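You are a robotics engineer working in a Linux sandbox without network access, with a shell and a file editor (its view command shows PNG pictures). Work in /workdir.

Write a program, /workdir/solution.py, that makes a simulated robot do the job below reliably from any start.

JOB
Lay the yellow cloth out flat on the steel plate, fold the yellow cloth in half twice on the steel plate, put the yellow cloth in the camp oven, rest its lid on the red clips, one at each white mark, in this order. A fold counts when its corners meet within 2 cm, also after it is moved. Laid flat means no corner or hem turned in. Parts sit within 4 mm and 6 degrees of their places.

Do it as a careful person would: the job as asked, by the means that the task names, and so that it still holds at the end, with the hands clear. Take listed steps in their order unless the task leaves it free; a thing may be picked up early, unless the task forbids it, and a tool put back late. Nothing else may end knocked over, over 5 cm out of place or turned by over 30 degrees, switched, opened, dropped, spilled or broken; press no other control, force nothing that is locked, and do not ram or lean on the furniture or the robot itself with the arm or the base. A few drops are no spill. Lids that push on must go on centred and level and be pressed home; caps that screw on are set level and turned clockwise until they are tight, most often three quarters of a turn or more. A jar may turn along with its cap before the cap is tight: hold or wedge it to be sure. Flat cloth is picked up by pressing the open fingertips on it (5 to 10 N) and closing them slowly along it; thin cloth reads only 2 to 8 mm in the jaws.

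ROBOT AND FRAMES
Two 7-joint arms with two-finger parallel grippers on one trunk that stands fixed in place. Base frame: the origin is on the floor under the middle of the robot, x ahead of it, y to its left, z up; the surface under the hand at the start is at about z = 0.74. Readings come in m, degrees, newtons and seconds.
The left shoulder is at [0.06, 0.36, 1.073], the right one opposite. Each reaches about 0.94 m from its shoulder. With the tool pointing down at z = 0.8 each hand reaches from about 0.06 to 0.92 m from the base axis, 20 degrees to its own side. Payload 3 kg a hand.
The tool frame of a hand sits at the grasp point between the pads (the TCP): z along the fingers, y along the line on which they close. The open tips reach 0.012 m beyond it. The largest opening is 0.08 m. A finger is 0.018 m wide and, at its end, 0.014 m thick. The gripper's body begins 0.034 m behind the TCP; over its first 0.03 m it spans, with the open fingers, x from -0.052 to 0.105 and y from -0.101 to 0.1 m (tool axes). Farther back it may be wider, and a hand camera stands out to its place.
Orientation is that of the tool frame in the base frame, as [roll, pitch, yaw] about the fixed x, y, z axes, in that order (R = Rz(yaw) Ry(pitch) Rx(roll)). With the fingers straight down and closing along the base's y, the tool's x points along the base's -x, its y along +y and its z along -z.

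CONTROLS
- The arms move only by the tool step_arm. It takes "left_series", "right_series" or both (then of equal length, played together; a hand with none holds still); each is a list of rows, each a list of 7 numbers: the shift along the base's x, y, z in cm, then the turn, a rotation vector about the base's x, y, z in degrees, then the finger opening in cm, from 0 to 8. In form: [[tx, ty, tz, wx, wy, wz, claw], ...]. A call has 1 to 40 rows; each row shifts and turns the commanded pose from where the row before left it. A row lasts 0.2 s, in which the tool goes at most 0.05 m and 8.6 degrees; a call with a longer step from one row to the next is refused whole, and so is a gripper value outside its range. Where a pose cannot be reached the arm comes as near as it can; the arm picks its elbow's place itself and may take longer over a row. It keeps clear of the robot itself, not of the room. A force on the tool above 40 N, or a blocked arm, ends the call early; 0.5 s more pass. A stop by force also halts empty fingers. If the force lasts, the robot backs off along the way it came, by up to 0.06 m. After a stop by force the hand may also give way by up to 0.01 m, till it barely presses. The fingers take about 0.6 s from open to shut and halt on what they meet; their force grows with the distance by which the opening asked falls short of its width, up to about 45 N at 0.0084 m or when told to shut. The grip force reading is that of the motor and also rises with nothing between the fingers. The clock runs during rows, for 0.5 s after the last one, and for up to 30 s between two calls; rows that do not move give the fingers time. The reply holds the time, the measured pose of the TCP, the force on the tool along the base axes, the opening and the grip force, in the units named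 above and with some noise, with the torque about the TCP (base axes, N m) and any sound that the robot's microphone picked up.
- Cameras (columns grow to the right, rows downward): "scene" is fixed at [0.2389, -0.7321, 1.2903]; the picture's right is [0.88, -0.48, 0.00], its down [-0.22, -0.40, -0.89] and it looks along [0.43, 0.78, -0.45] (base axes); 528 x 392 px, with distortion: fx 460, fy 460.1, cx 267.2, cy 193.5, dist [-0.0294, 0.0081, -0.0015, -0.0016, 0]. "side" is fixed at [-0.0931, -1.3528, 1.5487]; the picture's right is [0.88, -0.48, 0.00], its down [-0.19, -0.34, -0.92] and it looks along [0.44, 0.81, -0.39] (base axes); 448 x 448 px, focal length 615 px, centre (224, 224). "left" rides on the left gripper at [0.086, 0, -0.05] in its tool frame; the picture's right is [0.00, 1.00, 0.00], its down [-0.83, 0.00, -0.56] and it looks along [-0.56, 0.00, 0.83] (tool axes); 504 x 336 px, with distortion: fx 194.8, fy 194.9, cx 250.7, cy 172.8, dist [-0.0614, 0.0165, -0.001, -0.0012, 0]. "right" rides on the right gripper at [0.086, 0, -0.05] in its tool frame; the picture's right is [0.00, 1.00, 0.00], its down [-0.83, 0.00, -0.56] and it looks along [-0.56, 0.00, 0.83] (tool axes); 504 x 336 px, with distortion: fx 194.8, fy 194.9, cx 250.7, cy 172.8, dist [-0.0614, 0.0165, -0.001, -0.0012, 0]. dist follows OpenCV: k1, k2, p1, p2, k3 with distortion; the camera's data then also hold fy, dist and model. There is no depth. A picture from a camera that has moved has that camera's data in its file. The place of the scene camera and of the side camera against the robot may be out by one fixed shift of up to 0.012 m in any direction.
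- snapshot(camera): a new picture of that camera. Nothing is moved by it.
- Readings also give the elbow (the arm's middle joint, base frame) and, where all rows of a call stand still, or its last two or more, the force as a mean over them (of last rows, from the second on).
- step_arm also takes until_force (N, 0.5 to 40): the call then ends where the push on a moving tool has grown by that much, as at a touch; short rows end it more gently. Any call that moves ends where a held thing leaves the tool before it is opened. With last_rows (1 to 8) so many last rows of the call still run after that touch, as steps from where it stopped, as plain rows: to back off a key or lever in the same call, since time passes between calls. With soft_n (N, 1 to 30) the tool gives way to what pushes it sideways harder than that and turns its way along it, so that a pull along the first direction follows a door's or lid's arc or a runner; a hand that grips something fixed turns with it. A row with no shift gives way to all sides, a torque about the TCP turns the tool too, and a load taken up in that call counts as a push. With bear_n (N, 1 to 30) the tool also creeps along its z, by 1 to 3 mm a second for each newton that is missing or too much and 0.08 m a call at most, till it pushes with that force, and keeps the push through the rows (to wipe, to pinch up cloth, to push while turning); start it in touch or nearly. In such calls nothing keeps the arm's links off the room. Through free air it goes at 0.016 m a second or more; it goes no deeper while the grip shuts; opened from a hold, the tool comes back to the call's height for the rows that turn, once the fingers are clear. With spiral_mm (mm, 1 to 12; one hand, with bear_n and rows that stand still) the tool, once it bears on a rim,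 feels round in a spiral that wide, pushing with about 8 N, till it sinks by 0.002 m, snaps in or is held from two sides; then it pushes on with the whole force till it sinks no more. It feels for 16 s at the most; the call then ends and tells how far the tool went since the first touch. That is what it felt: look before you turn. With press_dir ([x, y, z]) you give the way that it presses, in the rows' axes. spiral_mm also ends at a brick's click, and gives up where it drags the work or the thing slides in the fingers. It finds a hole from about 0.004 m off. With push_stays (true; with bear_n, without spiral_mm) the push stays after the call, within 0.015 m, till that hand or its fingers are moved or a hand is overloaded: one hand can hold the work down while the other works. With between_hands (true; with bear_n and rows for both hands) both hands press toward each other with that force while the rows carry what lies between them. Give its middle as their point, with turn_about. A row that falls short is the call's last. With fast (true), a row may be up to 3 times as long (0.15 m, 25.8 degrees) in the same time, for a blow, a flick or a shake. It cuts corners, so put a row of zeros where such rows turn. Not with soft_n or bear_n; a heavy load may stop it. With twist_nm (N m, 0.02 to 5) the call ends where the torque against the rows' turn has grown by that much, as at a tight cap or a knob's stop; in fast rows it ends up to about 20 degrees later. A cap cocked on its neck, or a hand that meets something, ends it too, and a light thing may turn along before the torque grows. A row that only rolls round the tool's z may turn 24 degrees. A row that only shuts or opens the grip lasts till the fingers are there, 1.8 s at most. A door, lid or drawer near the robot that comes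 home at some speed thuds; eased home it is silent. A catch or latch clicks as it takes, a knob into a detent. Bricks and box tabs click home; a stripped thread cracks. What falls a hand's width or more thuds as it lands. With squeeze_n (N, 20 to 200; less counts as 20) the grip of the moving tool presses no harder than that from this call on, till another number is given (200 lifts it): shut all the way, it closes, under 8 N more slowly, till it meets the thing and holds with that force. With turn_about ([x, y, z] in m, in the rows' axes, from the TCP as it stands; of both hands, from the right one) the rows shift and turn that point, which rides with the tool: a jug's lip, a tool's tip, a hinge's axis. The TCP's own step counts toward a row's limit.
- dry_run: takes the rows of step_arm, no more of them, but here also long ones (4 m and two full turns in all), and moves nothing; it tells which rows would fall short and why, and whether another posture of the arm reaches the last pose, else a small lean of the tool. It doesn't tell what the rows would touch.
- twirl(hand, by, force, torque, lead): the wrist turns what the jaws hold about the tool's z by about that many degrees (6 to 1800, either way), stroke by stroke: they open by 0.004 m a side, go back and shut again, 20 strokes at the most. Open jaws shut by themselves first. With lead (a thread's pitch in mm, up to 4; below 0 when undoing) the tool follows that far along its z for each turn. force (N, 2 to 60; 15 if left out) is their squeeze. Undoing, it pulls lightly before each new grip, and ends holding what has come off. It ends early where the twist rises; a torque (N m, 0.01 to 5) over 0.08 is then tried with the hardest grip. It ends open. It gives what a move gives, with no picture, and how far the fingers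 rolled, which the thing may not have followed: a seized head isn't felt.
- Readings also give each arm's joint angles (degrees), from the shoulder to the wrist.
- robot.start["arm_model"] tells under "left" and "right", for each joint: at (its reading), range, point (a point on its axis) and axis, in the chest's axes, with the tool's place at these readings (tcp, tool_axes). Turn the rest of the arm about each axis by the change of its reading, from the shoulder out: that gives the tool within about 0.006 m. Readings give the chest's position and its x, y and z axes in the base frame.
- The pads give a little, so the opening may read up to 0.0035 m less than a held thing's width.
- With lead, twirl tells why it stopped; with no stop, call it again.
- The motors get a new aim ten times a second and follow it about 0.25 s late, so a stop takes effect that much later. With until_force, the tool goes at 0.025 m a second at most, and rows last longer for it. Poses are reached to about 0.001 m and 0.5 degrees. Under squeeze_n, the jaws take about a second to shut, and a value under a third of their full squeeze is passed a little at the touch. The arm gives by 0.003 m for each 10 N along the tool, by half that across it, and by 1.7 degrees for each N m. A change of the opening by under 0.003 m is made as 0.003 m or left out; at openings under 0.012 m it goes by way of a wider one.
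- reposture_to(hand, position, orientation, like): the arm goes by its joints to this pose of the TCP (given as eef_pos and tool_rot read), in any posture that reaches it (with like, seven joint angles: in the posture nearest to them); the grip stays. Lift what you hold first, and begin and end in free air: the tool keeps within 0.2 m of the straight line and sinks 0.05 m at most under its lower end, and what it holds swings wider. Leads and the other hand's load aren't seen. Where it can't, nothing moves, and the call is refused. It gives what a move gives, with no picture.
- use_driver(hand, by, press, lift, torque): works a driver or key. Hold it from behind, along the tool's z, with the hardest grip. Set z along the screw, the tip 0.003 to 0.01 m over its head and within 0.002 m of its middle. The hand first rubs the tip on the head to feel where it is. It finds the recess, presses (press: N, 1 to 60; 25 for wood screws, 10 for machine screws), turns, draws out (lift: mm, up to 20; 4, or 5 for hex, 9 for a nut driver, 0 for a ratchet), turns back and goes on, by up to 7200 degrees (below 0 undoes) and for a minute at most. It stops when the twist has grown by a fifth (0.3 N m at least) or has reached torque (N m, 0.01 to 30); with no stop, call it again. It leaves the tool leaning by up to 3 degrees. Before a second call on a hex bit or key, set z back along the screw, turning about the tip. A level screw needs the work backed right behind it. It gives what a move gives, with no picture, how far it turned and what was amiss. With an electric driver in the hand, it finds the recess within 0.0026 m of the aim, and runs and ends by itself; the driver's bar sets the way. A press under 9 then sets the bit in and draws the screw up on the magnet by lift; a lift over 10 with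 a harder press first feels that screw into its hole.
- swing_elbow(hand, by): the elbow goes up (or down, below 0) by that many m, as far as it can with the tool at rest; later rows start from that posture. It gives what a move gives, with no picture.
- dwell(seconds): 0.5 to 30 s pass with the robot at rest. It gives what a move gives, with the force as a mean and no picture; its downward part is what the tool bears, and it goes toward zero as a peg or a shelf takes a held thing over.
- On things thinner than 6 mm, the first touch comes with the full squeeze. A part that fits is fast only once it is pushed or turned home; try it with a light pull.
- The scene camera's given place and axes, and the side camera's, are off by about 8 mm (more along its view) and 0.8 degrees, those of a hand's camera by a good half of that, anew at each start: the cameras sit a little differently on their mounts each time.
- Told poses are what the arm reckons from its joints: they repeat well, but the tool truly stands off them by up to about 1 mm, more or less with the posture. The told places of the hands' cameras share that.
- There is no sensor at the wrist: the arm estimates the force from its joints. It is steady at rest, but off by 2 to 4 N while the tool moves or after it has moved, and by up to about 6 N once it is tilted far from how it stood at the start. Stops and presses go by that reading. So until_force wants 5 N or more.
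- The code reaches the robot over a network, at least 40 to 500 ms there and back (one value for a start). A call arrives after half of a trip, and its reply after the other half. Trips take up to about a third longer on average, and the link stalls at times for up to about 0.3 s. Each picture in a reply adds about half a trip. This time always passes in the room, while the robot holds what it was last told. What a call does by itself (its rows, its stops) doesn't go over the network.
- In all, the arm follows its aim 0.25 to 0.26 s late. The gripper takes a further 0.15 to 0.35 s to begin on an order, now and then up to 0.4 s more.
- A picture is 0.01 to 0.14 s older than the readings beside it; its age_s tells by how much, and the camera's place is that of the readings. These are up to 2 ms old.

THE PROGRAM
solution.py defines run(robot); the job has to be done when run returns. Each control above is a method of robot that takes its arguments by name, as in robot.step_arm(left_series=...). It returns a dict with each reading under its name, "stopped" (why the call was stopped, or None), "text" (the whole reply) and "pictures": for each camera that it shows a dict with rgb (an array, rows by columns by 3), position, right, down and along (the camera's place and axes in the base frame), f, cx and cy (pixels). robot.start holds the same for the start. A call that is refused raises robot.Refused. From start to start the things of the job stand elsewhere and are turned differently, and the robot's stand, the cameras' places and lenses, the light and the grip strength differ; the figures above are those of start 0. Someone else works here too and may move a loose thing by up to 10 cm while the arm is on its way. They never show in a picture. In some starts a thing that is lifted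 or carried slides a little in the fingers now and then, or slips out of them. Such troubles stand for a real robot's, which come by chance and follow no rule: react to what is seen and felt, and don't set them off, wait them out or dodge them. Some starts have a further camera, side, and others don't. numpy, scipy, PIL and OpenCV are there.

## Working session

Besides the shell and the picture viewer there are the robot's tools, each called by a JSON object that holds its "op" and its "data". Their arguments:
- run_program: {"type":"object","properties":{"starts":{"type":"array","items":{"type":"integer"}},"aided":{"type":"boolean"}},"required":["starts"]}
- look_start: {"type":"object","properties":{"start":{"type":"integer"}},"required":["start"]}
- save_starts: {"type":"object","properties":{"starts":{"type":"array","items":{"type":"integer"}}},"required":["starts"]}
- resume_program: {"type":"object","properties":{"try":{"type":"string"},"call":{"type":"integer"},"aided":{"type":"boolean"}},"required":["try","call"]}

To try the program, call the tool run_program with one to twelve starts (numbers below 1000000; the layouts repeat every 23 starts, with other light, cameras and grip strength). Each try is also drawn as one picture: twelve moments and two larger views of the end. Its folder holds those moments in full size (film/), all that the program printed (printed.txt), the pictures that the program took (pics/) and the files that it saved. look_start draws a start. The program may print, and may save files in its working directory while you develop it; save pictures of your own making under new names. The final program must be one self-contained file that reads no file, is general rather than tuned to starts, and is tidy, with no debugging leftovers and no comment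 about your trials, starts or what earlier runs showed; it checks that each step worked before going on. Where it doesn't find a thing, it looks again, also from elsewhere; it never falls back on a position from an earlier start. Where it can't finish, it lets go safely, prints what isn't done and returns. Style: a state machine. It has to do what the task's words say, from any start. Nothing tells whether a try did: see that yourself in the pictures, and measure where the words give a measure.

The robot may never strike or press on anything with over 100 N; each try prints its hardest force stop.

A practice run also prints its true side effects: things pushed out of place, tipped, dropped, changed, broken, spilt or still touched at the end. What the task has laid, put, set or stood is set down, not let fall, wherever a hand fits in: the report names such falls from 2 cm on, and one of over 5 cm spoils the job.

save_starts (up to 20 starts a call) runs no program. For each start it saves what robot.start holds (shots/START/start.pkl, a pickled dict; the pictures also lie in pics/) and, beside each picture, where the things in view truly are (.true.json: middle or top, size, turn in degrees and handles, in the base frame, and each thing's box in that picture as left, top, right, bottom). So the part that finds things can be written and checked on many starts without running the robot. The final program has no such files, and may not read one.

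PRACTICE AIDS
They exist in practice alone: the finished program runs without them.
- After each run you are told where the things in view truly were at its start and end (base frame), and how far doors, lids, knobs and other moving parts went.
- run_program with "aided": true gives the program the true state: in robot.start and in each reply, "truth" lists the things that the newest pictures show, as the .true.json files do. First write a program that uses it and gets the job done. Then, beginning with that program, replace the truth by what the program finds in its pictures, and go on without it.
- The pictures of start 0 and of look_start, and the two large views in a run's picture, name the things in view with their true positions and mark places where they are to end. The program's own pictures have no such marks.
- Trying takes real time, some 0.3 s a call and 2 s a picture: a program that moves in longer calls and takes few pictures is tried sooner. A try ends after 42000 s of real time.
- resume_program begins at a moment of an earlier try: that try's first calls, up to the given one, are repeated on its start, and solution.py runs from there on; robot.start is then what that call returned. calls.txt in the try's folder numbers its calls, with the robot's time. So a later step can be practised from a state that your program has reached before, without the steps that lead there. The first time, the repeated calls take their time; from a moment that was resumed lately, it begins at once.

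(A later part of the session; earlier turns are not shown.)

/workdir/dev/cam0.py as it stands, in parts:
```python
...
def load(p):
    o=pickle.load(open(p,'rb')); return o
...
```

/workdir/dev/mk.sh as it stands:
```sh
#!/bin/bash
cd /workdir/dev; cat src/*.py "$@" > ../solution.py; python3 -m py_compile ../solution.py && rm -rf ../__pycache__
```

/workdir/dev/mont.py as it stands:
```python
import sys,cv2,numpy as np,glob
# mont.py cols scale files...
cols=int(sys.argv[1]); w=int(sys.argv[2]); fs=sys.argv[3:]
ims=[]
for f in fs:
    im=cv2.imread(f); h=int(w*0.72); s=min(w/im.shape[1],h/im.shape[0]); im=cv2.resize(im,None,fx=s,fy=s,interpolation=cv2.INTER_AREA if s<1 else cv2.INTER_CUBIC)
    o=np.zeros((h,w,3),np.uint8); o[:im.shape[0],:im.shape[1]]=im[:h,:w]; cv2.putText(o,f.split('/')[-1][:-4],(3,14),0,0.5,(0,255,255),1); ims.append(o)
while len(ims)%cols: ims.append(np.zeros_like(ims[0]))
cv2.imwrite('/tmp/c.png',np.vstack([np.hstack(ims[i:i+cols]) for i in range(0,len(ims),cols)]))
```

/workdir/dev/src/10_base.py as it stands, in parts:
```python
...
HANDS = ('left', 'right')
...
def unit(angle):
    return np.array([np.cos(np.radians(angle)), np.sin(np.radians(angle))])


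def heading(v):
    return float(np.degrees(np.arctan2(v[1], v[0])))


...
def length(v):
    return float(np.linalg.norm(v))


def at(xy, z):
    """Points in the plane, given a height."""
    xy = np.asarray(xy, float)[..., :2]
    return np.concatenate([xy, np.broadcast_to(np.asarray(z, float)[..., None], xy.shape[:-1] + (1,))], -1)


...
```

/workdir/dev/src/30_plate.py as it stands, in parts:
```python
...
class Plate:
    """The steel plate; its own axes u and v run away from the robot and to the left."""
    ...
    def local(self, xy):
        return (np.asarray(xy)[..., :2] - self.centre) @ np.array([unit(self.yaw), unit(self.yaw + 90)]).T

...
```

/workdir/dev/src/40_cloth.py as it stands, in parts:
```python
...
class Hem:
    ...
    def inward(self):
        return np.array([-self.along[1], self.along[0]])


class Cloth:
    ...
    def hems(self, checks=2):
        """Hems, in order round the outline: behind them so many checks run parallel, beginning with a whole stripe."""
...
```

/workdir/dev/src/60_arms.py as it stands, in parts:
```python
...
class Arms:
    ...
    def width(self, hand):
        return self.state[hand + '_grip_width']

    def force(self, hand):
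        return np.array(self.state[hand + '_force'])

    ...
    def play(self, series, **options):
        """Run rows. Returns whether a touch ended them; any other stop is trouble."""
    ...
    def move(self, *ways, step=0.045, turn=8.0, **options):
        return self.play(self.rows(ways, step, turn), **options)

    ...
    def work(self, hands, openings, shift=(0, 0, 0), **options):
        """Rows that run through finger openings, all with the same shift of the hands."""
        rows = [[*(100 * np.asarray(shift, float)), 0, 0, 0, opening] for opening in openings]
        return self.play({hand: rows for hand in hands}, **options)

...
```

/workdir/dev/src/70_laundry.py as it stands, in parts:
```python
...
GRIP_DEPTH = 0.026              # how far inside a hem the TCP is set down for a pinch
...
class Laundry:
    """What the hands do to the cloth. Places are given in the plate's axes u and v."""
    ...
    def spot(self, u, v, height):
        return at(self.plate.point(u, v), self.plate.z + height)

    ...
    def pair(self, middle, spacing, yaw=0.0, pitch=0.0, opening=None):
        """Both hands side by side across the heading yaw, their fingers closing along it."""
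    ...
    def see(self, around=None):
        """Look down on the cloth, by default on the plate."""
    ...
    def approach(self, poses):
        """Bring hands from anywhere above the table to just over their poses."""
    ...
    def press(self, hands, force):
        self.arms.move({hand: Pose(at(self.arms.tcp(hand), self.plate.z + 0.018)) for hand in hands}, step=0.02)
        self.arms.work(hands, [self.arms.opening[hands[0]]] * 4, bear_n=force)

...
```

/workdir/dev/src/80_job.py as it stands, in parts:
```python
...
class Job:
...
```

{"op": "run_program", "data": {"starts": [0,1,2,3,4,5,6,7,8,9,10,11], "aided": true}}

```text
start 0: the program ran to its end; ended at 241 s after 112 calls; force stops 0; side effects: none; picture: runs/025_start0/film.png
truly, at the start (base frame, m): yellow cloth middle [0.676, 0.537, 0.759], its own corners [[0.672, 0.545, 0.741], [0.682, 0.451, 0.746], [0.697, 0.455, 0.763], [0.602, 0.611, 0.741]], 29% lying open; steel plate top [0.765, 0.085, 0.74], turned -90.0 degrees; oven top [0.825, -0.208, 0.766], turned -99.0 degrees; camp oven middle [0.825, -0.208, 0.786], turned -99.0 degrees; rim clip middle [0.591, -0.112, 0.76], turned -87.0 degrees; rim clip middle [0.594, -0.166, 0.76], turned -87.0 degrees; rim clip middle [0.597, -0.22, 0.76], turned -87.0 degrees; rim clip middle [0.6, -0.274, 0.76], turned -87.0 degrees; rim clip middle [0.603, -0.328, 0.76], turned -87.0 degrees; camp oven lid middle [0.945, 0.444, 0.766], turned -88.0 degrees; clip board middle [0.597, -0.22, 0.752], turned -87.0 degrees
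truly, at the end (base frame, m): yellow cloth middle [0.726, 0.147, 0.742], its own corners [[0.591, 0.276, 0.741], [0.594, 0.083, 0.741], [0.828, 0.084, 0.763], [0.812, 0.274, 0.745]], 76% lying open; steel plate top [0.765, 0.085, 0.74], turned -90.0 degrees; oven top [0.825, -0.208, 0.766], turned -99.0 degrees; camp oven middle [0.825, -0.208, 0.786], turned -99.0 degrees; rim clip middle [0.591, -0.112, 0.76], turned -87.0 degrees; rim clip middle [0.594, -0.166, 0.76], turned -87.0 degrees; rim clip middle [0.597, -0.22, 0.76], turned -87.0 degrees; rim clip middle [0.6, -0.274, 0.76], turned -87.0 degrees; rim clip middle [0.603, -0.328, 0.76], turned -87.0 degrees; camp oven lid middle [0.945, 0.444, 0.766], turned -88.0 degrees; clip board middle [0.597, -0.22, 0.752], turned -87.0 degrees
0 0.67/186 TR 0.78/235 0.77/235 0.81/227

start 1: the program ran to its end; ended at 172 s after 75 calls; force stops 0; side effects: none; picture: runs/025_start1/film.png
truly, at the start (base frame, m): yellow cloth middle [0.676, 0.537, 0.759], its own corners [[0.671, 0.546, 0.741], [0.682, 0.451, 0.746], [0.697, 0.456, 0.763], [0.602, 0.611, 0.741]], 29% lying open; steel plate top [0.765, 0.085, 0.74], turned -90.0 degrees; oven top [0.84, -0.272, 0.766], turned -82.0 degrees; camp oven middle [0.84, -0.272, 0.786], turned -82.0 degrees; rim clip middle [0.617, -0.126, 0.76], turned -93.0 degrees; rim clip middle [0.614, -0.18, 0.76], turned -93.0 degrees; rim clip middle [0.611, -0.234, 0.76], turned -93.0 degrees; rim clip middle [0.608, -0.288, 0.76], turned -93.0 degrees; rim clip middle [0.605, -0.342, 0.76], turned -93.0 degrees; camp oven lid middle [0.941, 0.435, 0.766], turned -87.0 degrees; clip board middle [0.611, -0.234, 0.752], turned -93.0 degrees
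truly, at the end (base frame, m): yellow cloth middle [0.709, 0.144, 0.746], its own corners [[0.647, 0.248, 0.742], [0.857, 0.184, 0.75], [0.675, 0.222, 0.744], [0.536, 0.085, 0.739]], 52% lying open; steel plate top [0.765, 0.085, 0.74], turned -90.0 degrees; oven top [0.84, -0.272, 0.766], turned -82.0 degrees; camp oven middle [0.84, -0.272, 0.786], turned -82.0 degrees; rim clip middle [0.617, -0.126, 0.76], turned -93.0 degrees; rim clip middle [0.614, -0.18, 0.76], turned -93.0 degrees; rim clip middle [0.611, -0.234, 0.76], turned -93.0 degrees; rim clip middle [0.608, -0.288, 0.76], turned -93.0 degrees; rim clip middle [0.605, -0.342, 0.76], turned -93.0 degrees; camp oven lid middle [0.941, 0.435, 0.766], turned -87.0 degrees; clip board middle [0.611, -0.234, 0.752], turned -93.0 degrees
1 0.60/154 TR TR 0.58/120 0.56/142

start 2: the program ran to its end; ended at 220 s after 103 calls; force stops 0; side effects: none; picture: runs/025_start2/film.png
truly, at the start (base frame, m): yellow cloth middle [0.676, 0.537, 0.759], its own corners [[0.671, 0.546, 0.741], [0.682, 0.451, 0.746], [0.697, 0.456, 0.763], [0.602, 0.611, 0.741]], 29% lying open; steel plate top [0.765, 0.085, 0.74], turned -90.0 degrees; oven top [0.83, -0.287, 0.766], turned -94.0 degrees; camp oven middle [0.83, -0.287, 0.786], turned -94.0 degrees; rim clip middle [0.625, -0.119, 0.76], turned -92.0 degrees; rim clip middle [0.623, -0.173, 0.76], turned -92.0 degrees; rim clip middle [0.621, -0.227, 0.76], turned -92.0 degrees; rim clip middle [0.619, -0.281, 0.76], turned -92.0 degrees; rim clip middle [0.617, -0.335, 0.76], turned -92.0 degrees; camp oven lid middle [0.946, 0.441, 0.766], turned -89.0 degrees; clip board middle [0.621, -0.227, 0.752], turned -92.0 degrees
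truly, at the end (base frame, m): yellow cloth middle [0.738, 0.095, 0.745], its own corners [[0.913, 0.135, 0.741], [0.667, 0.255, 0.741], [0.603, 0.079, 0.741], [0.727, -0.07, 0.741]], 74% lying open; steel plate top [0.765, 0.085, 0.74], turned -90.0 degrees; oven top [0.83, -0.287, 0.766], turned -94.0 degrees; camp oven middle [0.83, -0.287, 0.786], turned -94.0 degrees; rim clip middle [0.625, -0.119, 0.76], turned -92.0 degrees; rim clip middle [0.623, -0.173, 0.76], turned -92.0 degrees; rim clip middle [0.621, -0.227, 0.76], turned -92.0 degrees; rim clip middle [0.619, -0.281, 0.76], turned -92.0 degrees; rim clip middle [0.617, -0.335, 0.76], turned -92.0 degrees; camp oven lid middle [0.946, 0.441, 0.766], turned -89.0 degrees; clip board middle [0.621, -0.227, 0.752], turned -92.0 degrees
2 0.56/181 TR 0.87/276 lay 1.05/275 lost 0.77/275

start 3: the program ran to its end; ended at 222 s after 88 calls; force stops 0; side effects: none; picture: runs/025_start3/film.png
truly, at the start (base frame, m): yellow cloth middle [0.676, 0.537, 0.759], its own corners [[0.671, 0.546, 0.741], [0.682, 0.451, 0.746], [0.697, 0.456, 0.763], [0.602, 0.611, 0.741]], 29% lying open; steel plate top [0.765, 0.085, 0.74], turned -90.0 degrees; oven top [0.815, -0.189, 0.766], turned -96.0 degrees; camp oven middle [0.815, -0.189, 0.786], turned -96.0 degrees; rim clip middle [0.605, -0.122, 0.76], turned -89.0 degrees; rim clip middle [0.606, -0.176, 0.76], turned -89.0 degrees; rim clip middle [0.607, -0.23, 0.76], turned -89.0 degrees; rim clip middle [0.608, -0.284, 0.76], turned -89.0 degrees; rim clip middle [0.609, -0.338, 0.76], turned -89.0 degrees; camp oven lid middle [0.929, 0.452, 0.766], turned -105.0 degrees; clip board middle [0.607, -0.23, 0.752], turned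 -89.0 degrees
truly, at the end (base frame, m): yellow cloth middle [0.734, 0.159, 0.748], its own corners [[0.727, 0.152, 0.741], [0.809, 0.097, 0.741], [0.618, 0.098, 0.758], [0.573, 0.164, 0.741]], 41% lying open; steel plate top [0.765, 0.085, 0.74], turned -90.0 degrees; oven top [0.815, -0.189, 0.766], turned -96.0 degrees; camp oven middle [0.815, -0.189, 0.786], turned -96.0 degrees; rim clip middle [0.605, -0.122, 0.76], turned -89.0 degrees; rim clip middle [0.606, -0.176, 0.76], turned -89.0 degrees; rim clip middle [0.607, -0.23, 0.76], turned -89.0 degrees; rim clip middle [0.608, -0.284, 0.76], turned -89.0 degrees; rim clip middle [0.609, -0.338, 0.76], turned -89.0 degrees; camp oven lid middle [0.929, 0.452, 0.766], turned -105.0 degrees; clip board middle [0.607, -0.23, 0.752], turned -89.0 degrees
3 0.39/171 TR 0.39/99 0.47/79 TR 0.46/168

start 4: the program ran to its end; ended at 254 s after 113 calls; force stops 0; side effects: none; picture: runs/025_start4/film.png
truly, at the start (base frame, m): yellow cloth middle [0.676, 0.537, 0.759], its own corners [[0.671, 0.546, 0.741], [0.682, 0.451, 0.746], [0.697, 0.456, 0.763], [0.602, 0.611, 0.741]], 29% lying open; steel plate top [0.765, 0.085, 0.74], turned -90.0 degrees; oven top [0.817, -0.262, 0.766], turned -92.0 degrees; camp oven middle [0.817, -0.262, 0.786], turned -92.0 degrees; rim clip middle [0.608, -0.129, 0.76], turned -91.0 degrees; rim clip middle [0.607, -0.183, 0.76], turned -91.0 degrees; rim clip middle [0.606, -0.237, 0.76], turned -91.0 degrees; rim clip middle [0.605, -0.291, 0.76], turned -91.0 degrees; rim clip middle [0.605, -0.345, 0.76], turned -91.0 degrees; camp oven lid middle [0.921, 0.429, 0.766], turned -89.0 degrees; clip board middle [0.606, -0.237, 0.752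], turned -91.0 degrees
truly, at the end (base frame, m): yellow cloth middle [0.723, 0.176, 0.744], its own corners [[0.758, 0.285, 0.75], [0.583, 0.279, 0.753], [0.589, 0.054, 0.741], [0.821, 0.054, 0.768]], 80% lying open; steel plate top [0.765, 0.085, 0.74], turned -90.0 degrees; oven top [0.817, -0.262, 0.766], turned -92.0 degrees; camp oven middle [0.817, -0.262, 0.786], turned -92.0 degrees; rim clip middle [0.608, -0.129, 0.76], turned -91.0 degrees; rim clip middle [0.607, -0.183, 0.76], turned -91.0 degrees; rim clip middle [0.606, -0.237, 0.76], turned -91.0 degrees; rim clip middle [0.605, -0.291, 0.76], turned -91.0 degrees; rim clip middle [0.605, -0.345, 0.76], turned -91.0 degrees; camp oven lid middle [0.921, 0.429, 0.766], turned -89.0 degrees; clip board middle [0.606, -0.237, 0.752], turned -91.0 degrees
0 0.62/181 TR 0.83/251 TR 0.71/141 TR 0.83/232

start 5: the program ran to its end; ended at 232 s after 100 calls; force stops 0; side effects: none; picture: runs/025_start5/film.png
truly, at the start (base frame, m): yellow cloth middle [0.676, 0.537, 0.759], its own corners [[0.672, 0.545, 0.741], [0.682, 0.451, 0.746], [0.697, 0.455, 0.763], [0.602, 0.611, 0.741]], 29% lying open; steel plate top [0.765, 0.085, 0.74], turned -90.0 degrees; oven top [0.831, -0.255, 0.766], turned -93.0 degrees; camp oven middle [0.831, -0.255, 0.786], turned -93.0 degrees; rim clip middle [0.596, -0.112, 0.76], turned -91.0 degrees; rim clip middle [0.594, -0.166, 0.76], turned -91.0 degrees; rim clip middle [0.593, -0.22, 0.76], turned -91.0 degrees; rim clip middle [0.592, -0.274, 0.76], turned -91.0 degrees; rim clip middle [0.591, -0.328, 0.76], turned -91.0 degrees; camp oven lid middle [0.936, 0.443, 0.766], turned -82.0 degrees; clip board middle [0.593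, -0.22, 0.752], turned -91.0 degrees
truly, at the end (base frame, m): yellow cloth middle [0.726, 0.131, 0.742], its own corners [[0.826, 0.25, 0.774], [0.595, 0.266, 0.744], [0.593, -0.007, 0.744], [0.772, 0.025, 0.744]], 88% lying open; steel plate top [0.765, 0.085, 0.74], turned -90.0 degrees; oven top [0.831, -0.255, 0.766], turned -93.0 degrees; camp oven middle [0.831, -0.255, 0.786], turned -93.0 degrees; rim clip middle [0.596, -0.112, 0.76], turned -91.0 degrees; rim clip middle [0.594, -0.166, 0.76], turned -91.0 degrees; rim clip middle [0.593, -0.22, 0.76], turned -91.0 degrees; rim clip middle [0.592, -0.274, 0.76], turned -91.0 degrees; rim clip middle [0.591, -0.328, 0.76], turned -91.0 degrees; camp oven lid middle [0.936, 0.443, 0.766], turned -82.0 degrees; clip board middle [0.593, -0.22, 0.752], turned -91.0 degrees
1 0.59/153 TR 0.58/145 TR 0.80/203 TR 0.93/231

start 6: the program ran to its end; ended at 253 s after 112 calls; force stops 0; side effects: none; picture: runs/025_start6/film.png
truly, at the start (base frame, m): yellow cloth middle [0.676, 0.537, 0.759], its own corners [[0.672, 0.545, 0.741], [0.682, 0.451, 0.746], [0.697, 0.455, 0.763], [0.602, 0.611, 0.741]], 29% lying open; steel plate top [0.765, 0.085, 0.74], turned -90.0 degrees; oven top [0.829, -0.26, 0.766], turned -94.0 degrees; camp oven middle [0.829, -0.26, 0.786], turned -94.0 degrees; rim clip middle [0.601, -0.122, 0.76], turned -90.0 degrees; rim clip middle [0.601, -0.176, 0.76], turned -90.0 degrees; rim clip middle [0.602, -0.23, 0.76], turned -90.0 degrees; rim clip middle [0.602, -0.284, 0.76], turned -90.0 degrees; rim clip middle [0.602, -0.338, 0.76], turned -90.0 degrees; camp oven lid middle [0.935, 0.426, 0.766], turned -94.0 degrees; clip board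 middle [0.602, -0.23, 0.752], turned -90.0 degrees
truly, at the end (base frame, m): yellow cloth middle [0.722, 0.14, 0.743], its own corners [[0.799, 0.223, 0.744], [0.598, 0.23, 0.746], [0.592, 0.006, 0.741], [0.791, 0.017, 0.745]], 75% lying open; steel plate top [0.765, 0.085, 0.74], turned -90.0 degrees; oven top [0.829, -0.26, 0.766], turned -94.0 degrees; camp oven middle [0.829, -0.26, 0.786], turned -94.0 degrees; rim clip middle [0.601, -0.122, 0.76], turned -90.0 degrees; rim clip middle [0.601, -0.176, 0.76], turned -90.0 degrees; rim clip middle [0.602, -0.23, 0.76], turned -90.0 degrees; rim clip middle [0.602, -0.284, 0.76], turned -90.0 degrees; rim clip middle [0.602, -0.338, 0.76], turned -90.0 degrees; camp oven lid middle [0.935, 0.426, 0.766], turned -94.0 degrees; clip board middle [0.602, -0.23, 0.752], turned -90.0 degrees
2 0.66/184 TR 0.71/237 0.79/229 0.80/231

start 7: the program ran to its end; ended at 204 s after 90 calls; force stops 0; side effects: none; picture: runs/025_start7/film.png
truly, at the start (base frame, m): yellow cloth middle [0.676, 0.537, 0.759], its own corners [[0.672, 0.545, 0.741], [0.682, 0.451, 0.746], [0.697, 0.455, 0.763], [0.602, 0.611, 0.741]], 29% lying open; steel plate top [0.765, 0.085, 0.74], turned -90.0 degrees; oven top [0.83, -0.256, 0.766], turned -88.0 degrees; camp oven middle [0.83, -0.256, 0.786], turned -88.0 degrees; rim clip middle [0.595, -0.131, 0.76], turned -89.0 degrees; rim clip middle [0.596, -0.185, 0.76], turned -89.0 degrees; rim clip middle [0.597, -0.239, 0.76], turned -89.0 degrees; rim clip middle [0.598, -0.293, 0.76], turned -89.0 degrees; rim clip middle [0.6, -0.347, 0.76], turned -89.0 degrees; camp oven lid middle [0.923, 0.426, 0.766], turned -86.0 degrees; clip board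 middle [0.597, -0.239, 0.752], turned -89.0 degrees
truly, at the end (base frame, m): yellow cloth middle [0.722, 0.184, 0.743], its own corners [[0.58, 0.293, 0.741], [0.596, 0.052, 0.744], [0.818, 0.054, 0.744], [0.739, 0.264, 0.743]], 82% lying open; steel plate top [0.765, 0.085, 0.74], turned -90.0 degrees; oven top [0.83, -0.256, 0.766], turned -88.0 degrees; camp oven middle [0.83, -0.256, 0.786], turned -88.0 degrees; rim clip middle [0.595, -0.131, 0.76], turned -89.0 degrees; rim clip middle [0.596, -0.185, 0.76], turned -89.0 degrees; rim clip middle [0.597, -0.239, 0.76], turned -89.0 degrees; rim clip middle [0.598, -0.293, 0.76], turned -89.0 degrees; rim clip middle [0.6, -0.347, 0.76], turned -89.0 degrees; camp oven lid middle [0.923, 0.426, 0.766], turned -86.0 degrees; clip board middle [0.597, -0.239, 0.752], turned -89.0 degrees
3 0.39/106 0.56/48 0.56/168 0.86/236

start 8: the program ran to its end; ended at 263 s after 113 calls; force stops 0; side effects: none; picture: runs/025_start8/film.png
truly, at the start (base frame, m): yellow cloth middle [0.676, 0.537, 0.759], its own corners [[0.672, 0.545, 0.741], [0.682, 0.451, 0.746], [0.697, 0.455, 0.763], [0.602, 0.611, 0.741]], 29% lying open; steel plate top [0.765, 0.085, 0.74], turned -90.0 degrees; oven top [0.834, -0.254, 0.766], turned -85.0 degrees; camp oven middle [0.834, -0.254, 0.786], turned -85.0 degrees; rim clip middle [0.625, -0.132, 0.76], turned -99.0 degrees; rim clip middle [0.617, -0.186, 0.76], turned -99.0 degrees; rim clip middle [0.608, -0.239, 0.76], turned -99.0 degrees; rim clip middle [0.6, -0.292, 0.76], turned -99.0 degrees; rim clip middle [0.591, -0.346, 0.76], turned -99.0 degrees; camp oven lid middle [0.902, 0.465, 0.766], turned -94.0 degrees; clip board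 middle [0.608, -0.239, 0.752], turned -99.0 degrees
truly, at the end (base frame, m): yellow cloth middle [0.725, 0.139, 0.743], its own corners [[0.81, 0.208, 0.747], [0.597, 0.224, 0.741], [0.591, 0.005, 0.741], [0.784, 0.043, 0.742]], 77% lying open; steel plate top [0.765, 0.085, 0.74], turned -90.0 degrees; oven top [0.834, -0.254, 0.766], turned -85.0 degrees; camp oven middle [0.834, -0.254, 0.786], turned -85.0 degrees; rim clip middle [0.625, -0.132, 0.76], turned -99.0 degrees; rim clip middle [0.617, -0.186, 0.76], turned -99.0 degrees; rim clip middle [0.608, -0.239, 0.76], turned -99.0 degrees; rim clip middle [0.6, -0.292, 0.76], turned -99.0 degrees; rim clip middle [0.591, -0.346, 0.76], turned -99.0 degrees; camp oven lid middle [0.902, 0.465, 0.766], turned -94.0 degrees; clip board middle [0.608, -0.239, 0.752], turned -99.0 degrees
0 0.68/168 TR 0.76/250 TR 0.78/206 0.82/203

start 9: the program ran to its end; ended at 183 s after 92 calls; force stops 1, the hardest at 70 N; side effects: none; picture: runs/025_start9/film.png
truly, at the start (base frame, m): yellow cloth middle [0.676, 0.537, 0.759], its own corners [[0.671, 0.546, 0.741], [0.682, 0.451, 0.746], [0.697, 0.456, 0.763], [0.602, 0.611, 0.741]], 29% lying open; steel plate top [0.765, 0.085, 0.74], turned -90.0 degrees; oven top [0.806, -0.208, 0.766], turned -90.0 degrees; camp oven middle [0.806, -0.208, 0.786], turned -90.0 degrees; rim clip middle [0.608, -0.117, 0.76], turned -93.0 degrees; rim clip middle [0.605, -0.171, 0.76], turned -93.0 degrees; rim clip middle [0.602, -0.225, 0.76], turned -93.0 degrees; rim clip middle [0.599, -0.279, 0.76], turned -93.0 degrees; rim clip middle [0.596, -0.333, 0.76], turned -93.0 degrees; camp oven lid middle [0.945, 0.444, 0.766],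 turned -86.0 degrees; clip board middle [0.602, -0.225, 0.752], turned -93.0 degrees
truly, at the end (base frame, m): yellow cloth middle [0.719, 0.187, 0.745], its own corners [[0.759, 0.063, 0.742], [0.629, 0.111, 0.748], [0.567, 0.224, 0.741], [0.712, 0.325, 0.741]], 59% lying open; steel plate top [0.765, 0.085, 0.74], turned -90.0 degrees; oven top [0.806, -0.208, 0.766], turned -90.0 degrees; camp oven middle [0.806, -0.208, 0.786], turned -90.0 degrees; rim clip middle [0.608, -0.117, 0.76], turned -93.0 degrees; rim clip middle [0.605, -0.171, 0.76], turned -93.0 degrees; rim clip middle [0.602, -0.225, 0.76], turned -93.0 degrees; rim clip middle [0.599, -0.279, 0.76], turned -93.0 degrees; rim clip middle [0.596, -0.333, 0.76], turned -93.0 degrees; camp oven lid middle [0.945, 0.444, 0.766], turned -86.0 degrees; clip board middle [0.602, -0.225, 0.752], turned -93.0 degrees
1 0.62/150 TR 0.74/248 TR 0.64/135 lost 0.62/101

start 10: the program ran to its end; ended at 172 s after 77 calls; force stops 0; side effects: none; picture: runs/025_start10/film.png
truly, at the start (base frame, m): yellow cloth middle [0.676, 0.537, 0.759], its own corners [[0.672, 0.545, 0.741], [0.682, 0.451, 0.746], [0.697, 0.455, 0.763], [0.602, 0.611, 0.741]], 29% lying open; steel plate top [0.765, 0.085, 0.74], turned -90.0 degrees; oven top [0.812, -0.21, 0.766], turned -86.0 degrees; camp oven middle [0.812, -0.21, 0.786], turned -86.0 degrees; rim clip middle [0.613, -0.129, 0.76], turned -90.0 degrees; rim clip middle [0.613, -0.183, 0.76], turned -90.0 degrees; rim clip middle [0.613, -0.237, 0.76], turned -90.0 degrees; rim clip middle [0.613, -0.291, 0.76], turned -90.0 degrees; rim clip middle [0.613, -0.345, 0.76], turned -90.0 degrees; camp oven lid middle [0.922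, 0.451, 0.766], turned -77.0 degrees; clip board middle [0.613, -0.237, 0.752], turned -90.0 degrees
truly, at the end (base frame, m): yellow cloth middle [0.751, 0.134, 0.75], its own corners [[0.643, 0.137, 0.741], [0.745, 0.168, 0.741], [0.688, 0.134, 0.742], [0.619, 0.093, 0.742]], 36% lying open; steel plate top [0.765, 0.085, 0.74], turned -90.0 degrees; oven top [0.812, -0.21, 0.766], turned -86.0 degrees; camp oven middle [0.812, -0.21, 0.786], turned -86.0 degrees; rim clip middle [0.613, -0.129, 0.76], turned -90.0 degrees; rim clip middle [0.613, -0.183, 0.76], turned -90.0 degrees; rim clip middle [0.613, -0.237, 0.76], turned -90.0 degrees; rim clip middle [0.613, -0.291, 0.76], turned -90.0 degrees; rim clip middle [0.613, -0.345, 0.76], turned -90.0 degrees; camp oven lid middle [0.922, 0.451, 0.766], turned -77.0 degrees; clip board middle [0.613, -0.237, 0.752], turned -90.0 degrees
2 0.61/146 lost 0.53/96 0.53/77 0.39/162

start 11: the program ran to its end; ended at 216 s after 101 calls; force stops 0; side effects: none; picture: runs/025_start11/film.png
truly, at the start (base frame, m): yellow cloth middle [0.676, 0.537, 0.759], its own corners [[0.672, 0.545, 0.741], [0.682, 0.451, 0.746], [0.697, 0.455, 0.763], [0.602, 0.611, 0.741]], 29% lying open; steel plate top [0.765, 0.085, 0.74], turned -90.0 degrees; oven top [0.811, -0.261, 0.766], turned -90.0 degrees; camp oven middle [0.811, -0.261, 0.786], turned -90.0 degrees; rim clip middle [0.617, -0.127, 0.76], turned -97.0 degrees; rim clip middle [0.61, -0.181, 0.76], turned -97.0 degrees; rim clip middle [0.603, -0.234, 0.76], turned -97.0 degrees; rim clip middle [0.596, -0.288, 0.76], turned -97.0 degrees; rim clip middle [0.589, -0.342, 0.76], turned -97.0 degrees; camp oven lid middle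 [0.919, 0.459, 0.766], turned -94.0 degrees; clip board middle [0.603, -0.234, 0.752], turned -97.0 degrees
truly, at the end (base frame, m): yellow cloth middle [0.714, 0.155, 0.746], its own corners [[0.819, 0.179, 0.748], [0.68, 0.029, 0.78], [0.638, 0.243, 0.741], [0.681, 0.296, 0.741]], 53% lying open; steel plate top [0.765, 0.085, 0.74], turned -90.0 degrees; oven top [0.811, -0.261, 0.766], turned -90.0 degrees; camp oven middle [0.811, -0.261, 0.786], turned -90.0 degrees; rim clip middle [0.617, -0.127, 0.76], turned -97.0 degrees; rim clip middle [0.61, -0.181, 0.76], turned -97.0 degrees; rim clip middle [0.603, -0.234, 0.76], turned -97.0 degrees; rim clip middle [0.596, -0.288, 0.76], turned -97.0 degrees; rim clip middle [0.589, -0.342, 0.76], turned -97.0 degrees; camp oven lid middle [0.919, 0.459, 0.766], turned -94.0 degrees; clip board middle [0.603, -0.234, 0.752], turned -97.0 degrees
3 0.44/183 TR 0.89/242 TR 0.65/174 lost 0.58/103
```

```bash
cd /workdir/dev; for s in 0 1 2 3 4 5 6 8 9 11; do grep -B1 "^Traceback" ../runs/025_start$s/log.txt | grep -v "^Trace\|^--" | sed "s/^/$s/" | cut -c1-230; done; python3 strip.py 025 0.62 flat,slid 0,1,2,4,5,6,8
```

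```text
0  124.4 l(808 197 772) y-93 w20.1 F(1 1 0) r(805 92 771) y93 w19.8 F(0 -0 -2)   right hand out of reach, approached as far as the arm can: row 2 (row 2: the arm is stretched; short by 0.003 m and 0.0 degrees)
1  120.2 l(664 185 756) y-75 w2.0 F(0 1 2) r(688 90 757) y105 w3.4 F(-2 -0 1)  stopped in row 1 (left hand): the arm was blocked (forearm on the other arm); the commanded pose is now the measured one
1  127.8 l(664 185 756) y-75 w50.0 F(-1 1 6) r(688 90 756) y105 w50.2 F(-1 -0 -0)  stopped in row 1 (left hand): the arm was blocked (arm near the other arm); the commanded pose is now the measured one
2  126.8 l(813 211 770) y-93 w10.5 F(-0 0 -1) r(810 81 768) y93 w10.2 F(-3 -1 0)   right hand out of reach, approached as far as the arm can: row 1 (row 1: the arm is stretched; short by 0.004 m and 0.0 degrees)
3  143.3 l(806 190 764) y-93 w2.0 F(-0 -3 2) r(796 98 770) y93 w4.1 F(0 1 -0)   right hand out of reach, approached as far as the arm can: row 13 (row 13: the arm is stretched; short by 0.011 m and 3.0 degrees)
3  213.6 l(630 151 893) y-144 w0.0 F(-0 -0 -1)  stopped in row 5 (left hand): the held thing left the tool; the commanded pose is now the measured one
4  129.3 l(816 209 775) y-93 w40.5 F(2 -1 0) r(814 80 774) y94 w40.3 F(-1 -0 -1)   right hand out of reach, approached as far as the arm can: row 4 (row 4: the arm is stretched; short by 0.004 m and 0.0 degrees)
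4  184.4 l(808 196 767) y-94 w2.2 F(-1 -1 0) r(800 92 770) y93 w3.3 F(1 1 -1)   right hand out of reach, approached as far as the arm can: row 13 (row 13: the arm is stretched; short by 0.009 m and 2.0 degrees)
4  243.7 l(810 202 770) y-93 w10.1 F(1 3 -1) r(807 87 768) y93 w9.9 F(-0 0 -0)   right hand out of reach, approached as far as the arm can: row 1 (row 1: the arm is stretched; short by 0.004 m and 0.0 degrees)
5  122.3 l(666 188 756) y-79 w2.7 F(-0 -1 1) r(684 98 756) y101 w2.6 F(-1 0 3)  stopped in row 1 (left hand): the arm was blocked (arm near the other arm); the commanded pose is now the measured one
5  159.1 l(807 190 770) y-93 w2.7 F(-0 -4 0) r(796 99 773) y93 w2.6 F(-0 1 3)   right hand out of reach, approached as far as the arm can: row 13 (row 13: the arm is stretched; short by 0.011 m and 3.0 degrees)
5  221.0 l(819 226 782) y-92 w49.9 F(0 -2 -2) r(814 65 779) y-88 w50.1 F(-1 1 1)   right hand out of reach, approached as far as the arm can: row 6 (row 6: joint 7 at its end (1 is at the shoulder); short by 0.004 m and 0.0 degree
6  130.8 l(809 198 774) y-93 w30.2 F(-0 -1 -0) r(806 92 772) y93 w30.2 F(-0 0 -1)   right hand out of reach, approached as far as the arm can: row 3 (row 3: the arm is stretched; short by 0.004 m and 0.0 degrees)
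8  135.5 l(812 200 776) y-93 w30.2 F(1 -3 -0) r(808 88 774) y93 w30.2 F(-2 -1 0)   right hand out of reach, approached as far as the arm can: row 3 (row 3: the arm is stretched; short by 0.004 m and 0.0 degrees)
8  196.0 l(813 198 776) y-93 w30.2 F(1 -2 1) r(808 90 774) y93 w30.4 F(-1 -0 2)   right hand out of reach, approached as far as the arm can: row 3 (row 3: the arm is stretched; short by 0.004 m and 0.0 degrees)
9  114.6 l(810 192 766) y-93 w3.1 F(0 1 0) r(793 97 773) y92 w2.1 F(-0 1 -1)   right hand out of reach, approached as far as the arm can: row 13 (row 13: the arm is stretched; short by 0.018 m and 4.0 degrees)
9  153.1 l(654 121 801) y-68 w40.0 F(0 2 0) r(697 16 803) y111 w40.6 F(0 4 1)  stopped in row 4 (right hand): the force on the tool passed its limit at 70 N (the readings are from after the stop); the commanded pose is now the mea
11  125.8 l(818 212 775) y-93 w39.8 F(-2 -1 -1) r(815 77 775) y93 w39.5 F(-0 1 1)   right hand out of reach, approached as far as the arm can: row 4 (row 4: the arm is stretched; short by 0.004 m and 0.0 degrees)
11  181.7 l(816 210 774) y-93 w30.4 F(-1 -1 -0) r(814 78 773) y93 w29.6 F(1 1 1)   right hand out of reach, approached as far as the arm can: row 3 (row 3: the arm is stretched; short by 0.003 m and 0.0 degrees)
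```

View /tmp/c.png

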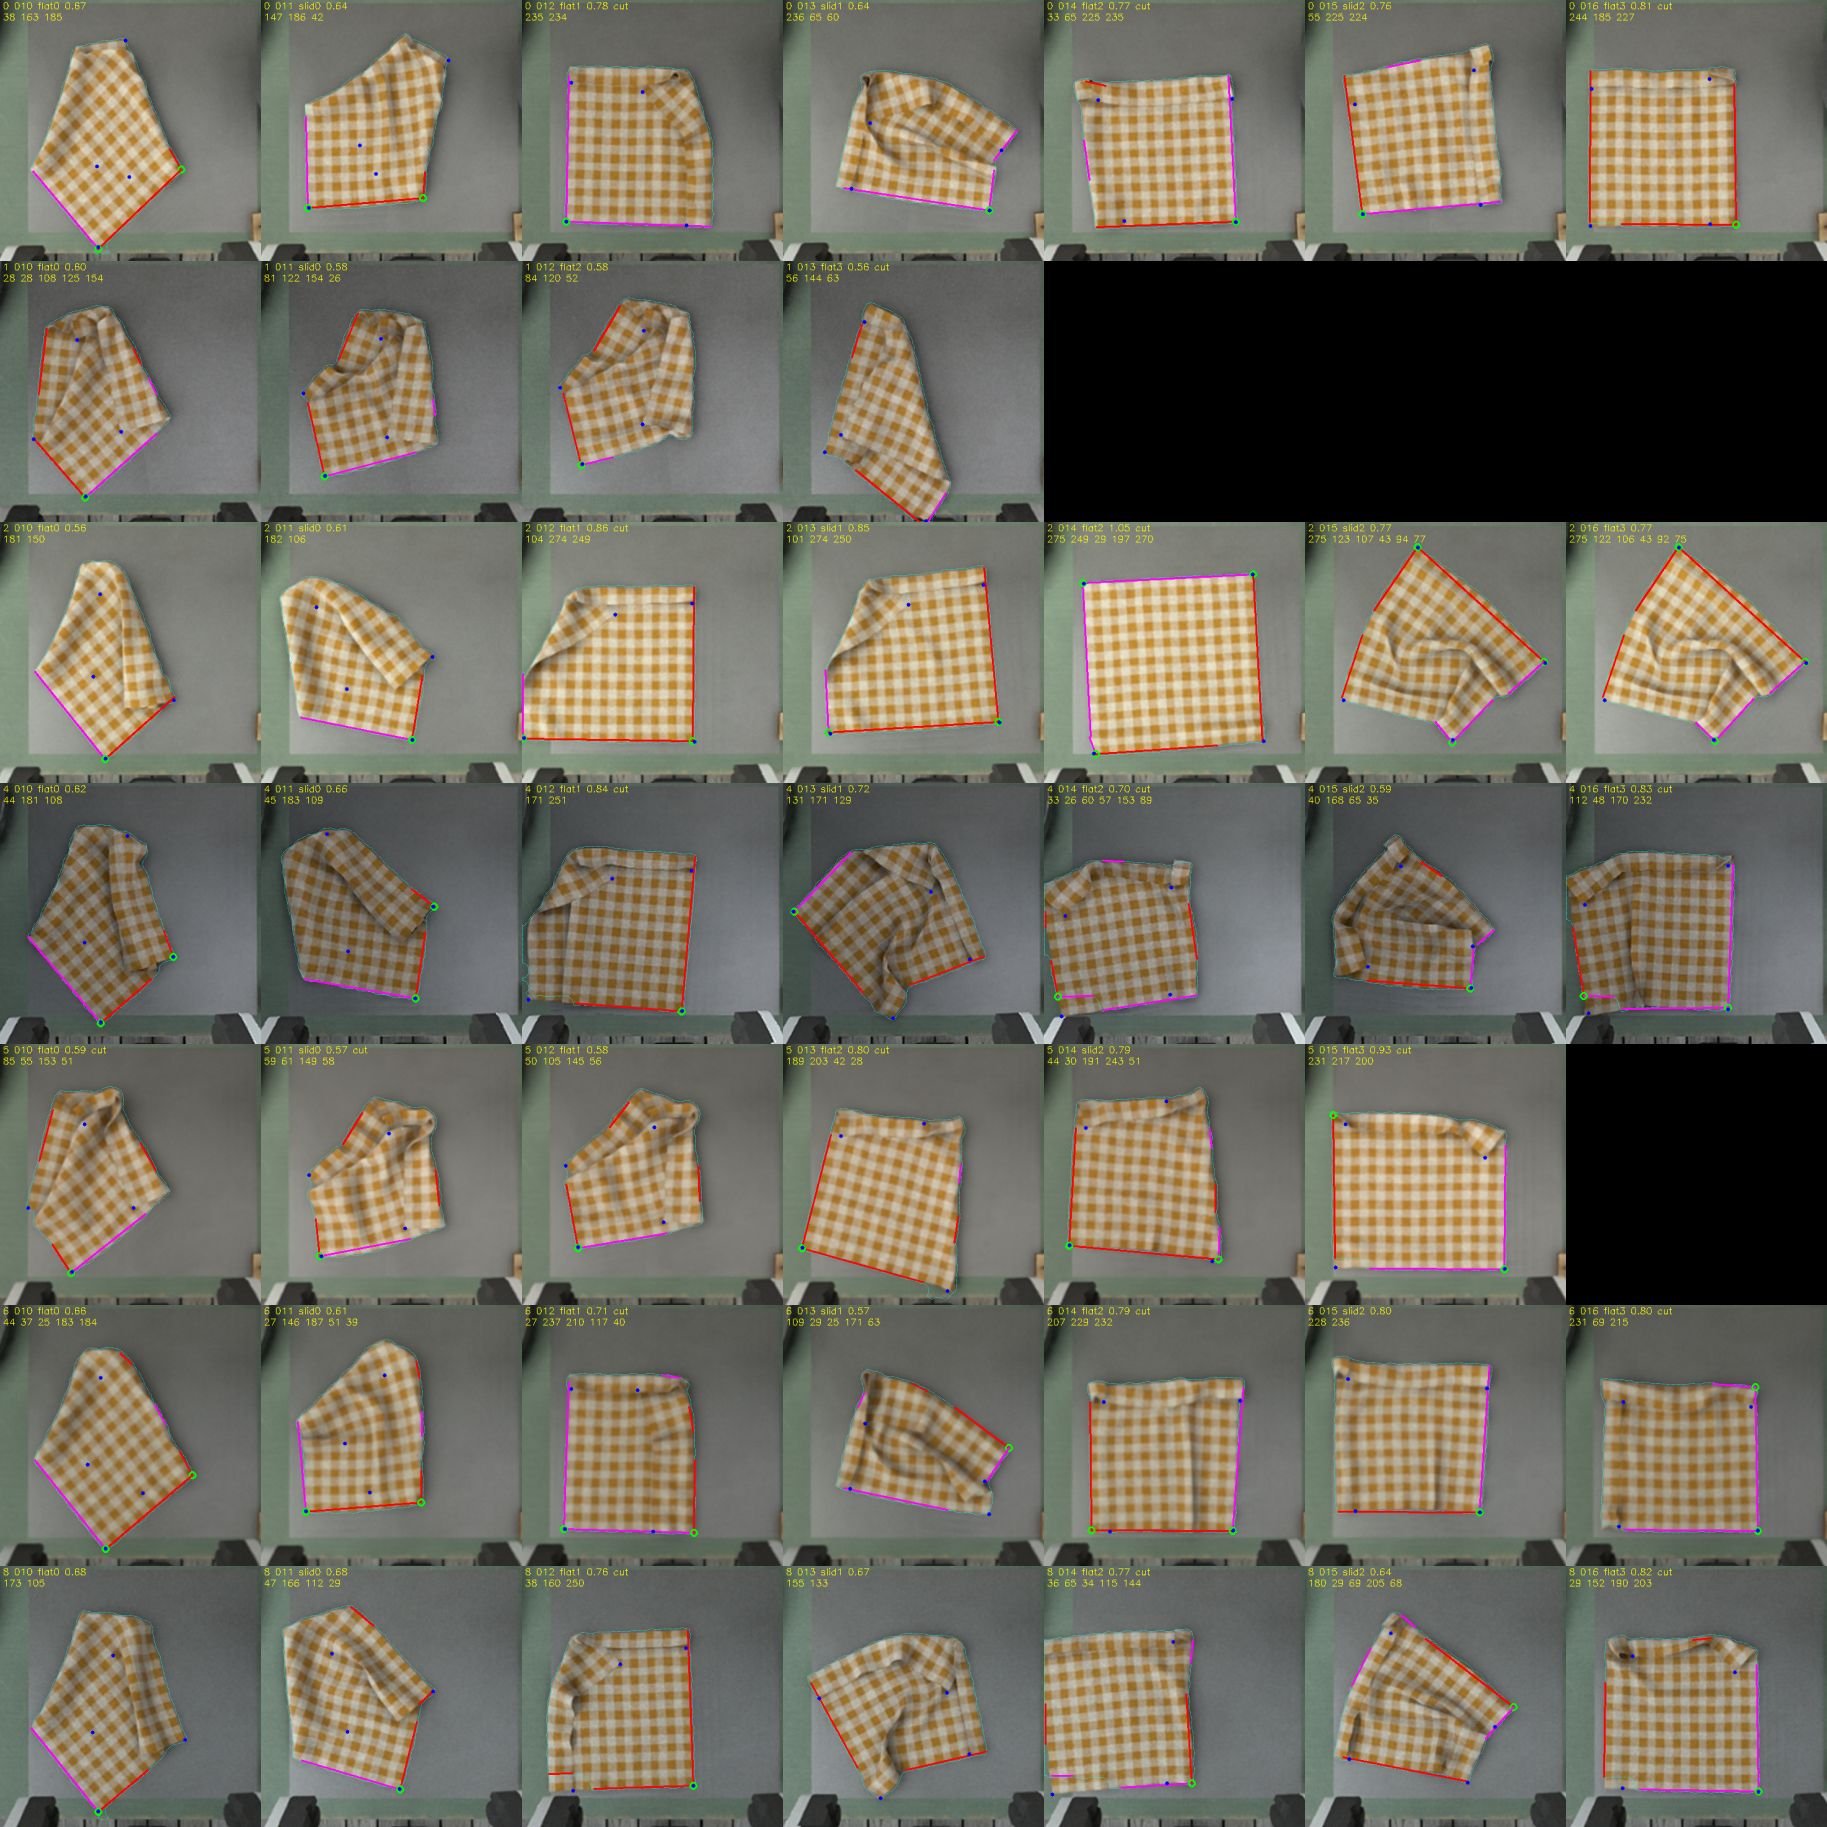

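```bash
cd /workdir/dev; cat >> tail0.py <<'EOF'
def restore(robot,path):
    job=Job(robot); import glob
    for f in sorted(glob.glob('/workdir/runs/%s/v*.pkl'%path)):
        o=pickle.load(open(f,'rb'))
        if o['plate']: job.plate=Plate(**o['plate']); job.arms.mounts[list(o['pictures'])[0]]=o['mount']
    if 'left_eef_pos' not in robot.start: job.arms.state=robot.dwell(seconds=0.5)
    job.laundry=Laundry(job.arms,job.plate); return job
def scene(robot,name):
    cv2.imwrite(name+'.png',robot.snapshot(camera='scene')['pictures']['scene']['rgb'][:,:,::-1])
def handpic(robot,h,name):
    cv2.imwrite(name+'.png',robot.snapshot(camera=h)['pictures'][h]['rgb'][:,:,::-1])
EOF
cat > exp14.py <<'EOF'
def run(robot):
    global NARROW
    NARROW=0.3
    job=restore(robot,'025_start0'); arms=job.arms; L=job.laundry; pl=job.plate
    TAG[0]='flat0'; c=L.see()
    h=[a for a in c.hems() if a.inward[0]>0.8 and a.span>0.115][0]
    loose='right' if h.corner_at_start else 'left'
    loose='right'
    m0,m1=(0.04,0.03) if loose=='right' else (0.03,0.04)
    a=h.start+m0*h.along+GRIP_DEPTH*h.inward; b=h.end-m1*h.along+GRIP_DEPTH*h.inward
    sp,yaw=length(a-b),heading(a-b)-90
    L.approach(L.pair(at((a+b)/2,0),sp,yaw-pl.yaw,opening=4)); L.press(HANDS,7)
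    ser={hd:[[*(0.25*unit(yaw)),0,0,0,0,g] for g in (3.5,3,2.5,2,1.5,1,0.5,0.2 if hd==loose else 0)] for hd in HANDS}
    try: arms.play(ser,bear_n=7)
    except Trouble: pass
    arms.play({hd:[[0]*6+[r[-1][6]]]*2 for hd,r in ser.items()},bear_n=7)
    v0=pl.local((a+b)/2)[1]
    def way(u,hh,s,p=0,v=0.04): return L.pair(L.spot(u,v,hh),s,0,p)
    arms.move(way(-0.085,0.09,sp-0.002,v=v0),way(-0.04,0.27,sp-0.002,15),step=0.04)
    scene(robot,'s0'); handpic(robot,loose,'h0')
    for i,s in enumerate(np.linspace(sp,0.195,4)[1:]):
        arms.move(way(-0.04,0.27,s,15),step=0.004); print(s,arms.width('left'),arms.width('right'),arms.force('left'),arms.force('right'),arms.state['right_grasp_force'])
        handpic(robot,loose,'h%d'%(i+1))
    scene(robot,'s1')
    s=0.192
    arms.move(way(0.055,0.27,s,35),way(0.105,0.27,s,45),step=0.04); arms.move(way(0.12,0.26,s,50),step=0.007)
    arms.move(way(0.115,0.245,s,50),way(0.055,0.21,s,35),step=0.02)
    arms.move(way(-0.025,0.13,s,15),way(-0.095,0.05,s),way(-0.125,0.018,s),step=0.03)
    arms.play({hd:[[0]*6+[r[-1][6]]]*2 for hd,r in ser.items()},bear_n=3)
    arms.work(HANDS,np.arange(0.7,4.8,0.5),at(-0.0027*unit(pl.yaw),0),bear_n=3)
    TAG[0]='flat1'; c=L.see()
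EOF
./mk.sh tail0.py exp14.py; grep -n snapshot ../runs/025_start0/calls.txt | sed -n 9,12p
```

```text
22:22 45.4 s snapshot
36:36 82.9 s snapshot
46:46 100.7 s snapshot
62:62 133.7 s snapshot
```

{"op": "resume_program", "data": {"try": "025_start0", "call": 45, "aided": true}}

```text
start 0: the program crashed; ended at 123 s after 16 calls; force stops 0; side effects: ov cloth is still touched; picture: runs/026_start0/film.png
truly, at the start (base frame, m): yellow cloth middle [0.676, 0.537, 0.759], its own corners [[0.672, 0.545, 0.741], [0.682, 0.451, 0.746], [0.697, 0.455, 0.763], [0.602, 0.611, 0.741]], 29% lying open; steel plate top [0.765, 0.085, 0.74], turned -90.0 degrees; oven top [0.825, -0.208, 0.766], turned -99.0 degrees; camp oven middle [0.825, -0.208, 0.786], turned -99.0 degrees; rim clip middle [0.591, -0.112, 0.76], turned -87.0 degrees; rim clip middle [0.594, -0.166, 0.76], turned -87.0 degrees; rim clip middle [0.597, -0.22, 0.76], turned -87.0 degrees; rim clip middle [0.6, -0.274, 0.76], turned -87.0 degrees; rim clip middle [0.603, -0.328, 0.76], turned -87.0 degrees; camp oven lid middle [0.945, 0.444, 0.766], turned -88.0 degrees; clip board middle [0.597, -0.22, 0.752], turned -87.0 degrees
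truly, at the end (base frame, m): yellow cloth middle [0.722, 0.214, 0.858], its own corners [[0.702, 0.26, 0.815], [0.72, 0.25, 0.981], [0.749, 0.264, 0.77], [0.739, 0.121, 0.75]], 15% lying open; steel plate top [0.765, 0.085, 0.74], turned -90.0 degrees; oven top [0.825, -0.208, 0.766], turned -99.0 degrees; camp oven middle [0.825, -0.208, 0.786], turned -99.0 degrees; rim clip middle [0.591, -0.112, 0.76], turned -87.0 degrees; rim clip middle [0.594, -0.166, 0.76], turned -87.0 degrees; rim clip middle [0.597, -0.22, 0.76], turned -87.0 degrees; rim clip middle [0.6, -0.274, 0.76], turned -87.0 degrees; rim clip middle [0.603, -0.328, 0.76], turned -87.0 degrees; camp oven lid middle [0.945, 0.444, 0.766], turned -88.0 degrees; clip board middle [0.597, -0.22, 0.752], turned -87.0 degrees; camp oven leaflet middle [1.131, 0.02, 0.873], turned -90.0 degrees
0.142328065180697 0.0019 0.0042 [  1.  -11.7   0.8] [ 0.5 14.2 -0.8] 11.2
Traceback (most recent call last):
  File "solution.py", line 739, in run
    arms.move(way(-0.04,0.27,s,15),step=0.004); print(s,arms.width('left'),arms.width('right'),arms.force('left'),arms.force('right'),arms.state['right_grasp_force'])
    ~~~~~~~~~^^^^^^^^^^^^^^^^^^^^^^^^^^^^^^^^^
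  File "solution.py", line 490, in move
    return self.play(self.rows(ways, step, turn), **options)
           ~~~~~~~~~^^^^^^^^^^^^^^^^^^^^^^^^^^^^^^^^^^^^^^^^
  File "solution.py", line 699, in _p
    try: return _play(self,series,**o)
                ~~~~~^^^^^^^^^^^^^^^^^
  File "solution.py", line 484, in play
    raise Trouble('a move was stopped: ' + stopped)
<run_path>.Trouble: a move was stopped: stopped in row 6 (right hand): the held thing left the tool; the commanded pose is now the measured one
```

```bash
cd /workdir/runs/026_start0; tail -9 log.txt | cut -c1-200; python3 ../../dev/mont.py 3 500 s0.png h0.png h1.png; ls /tmp/*.png
```

```text
  110.4 l(649 201 890) y-85 w40.3 F(-0 2 2) r(658 87 891) y95 w39.1 F(2 0 0)  
  111.7 l(648 202 786) y-85 w40.3 F(1 1 0) r(659 86 784) y95 w39.1 F(1 0 -1)  
  112.7 l(648 202 759) y-85 w40.3 F(-0 1 2) r(660 86 759) y95 w39.1 F(0 1 -1)  
  114.0 l(649 201 756) y-85 w40.3 F(0 2 6) r(660 88 756) y95 w39.1 F(-0 -1 8) {'bear_n': 7} 
  116.8 l(668 202 756) y-85 w1.9 F(-2 0 7) r(679 90 756) y95 w4.2 F(-0 1 6) {'bear_n': 7} 
  117.8 l(668 202 756) y-85 w1.9 F(-2 1 7) r(679 90 756) y95 w4.2 F(-1 1 8) {'bear_n': 7} 
  119.7 l(725 182 1008) y-92 w1.9 F(0 2 -1) r(725 67 1006) y92 w4.2 F(0 -0 -1)  
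  121.2 l(723 188 1009) y-93 w1.9 F(1 -12 1) r(722 61 1010) y93 w4.2 F(0 14 -1)  
  123.0 l(725 217 1011) y-92 w1.9 F(0 1 -0) r(728 33 1010) y92 w0.0 F(-0 0 -2)  stopped in row 6 (right hand): the held thing left the tool; the commanded pose is now the measured one
/tmp/c.png
/tmp/d.png
/tmp/e.png
/tmp/m_left.png
/tmp/m_right.png
/tmp/m_scene.png
/tmp/t.png
```

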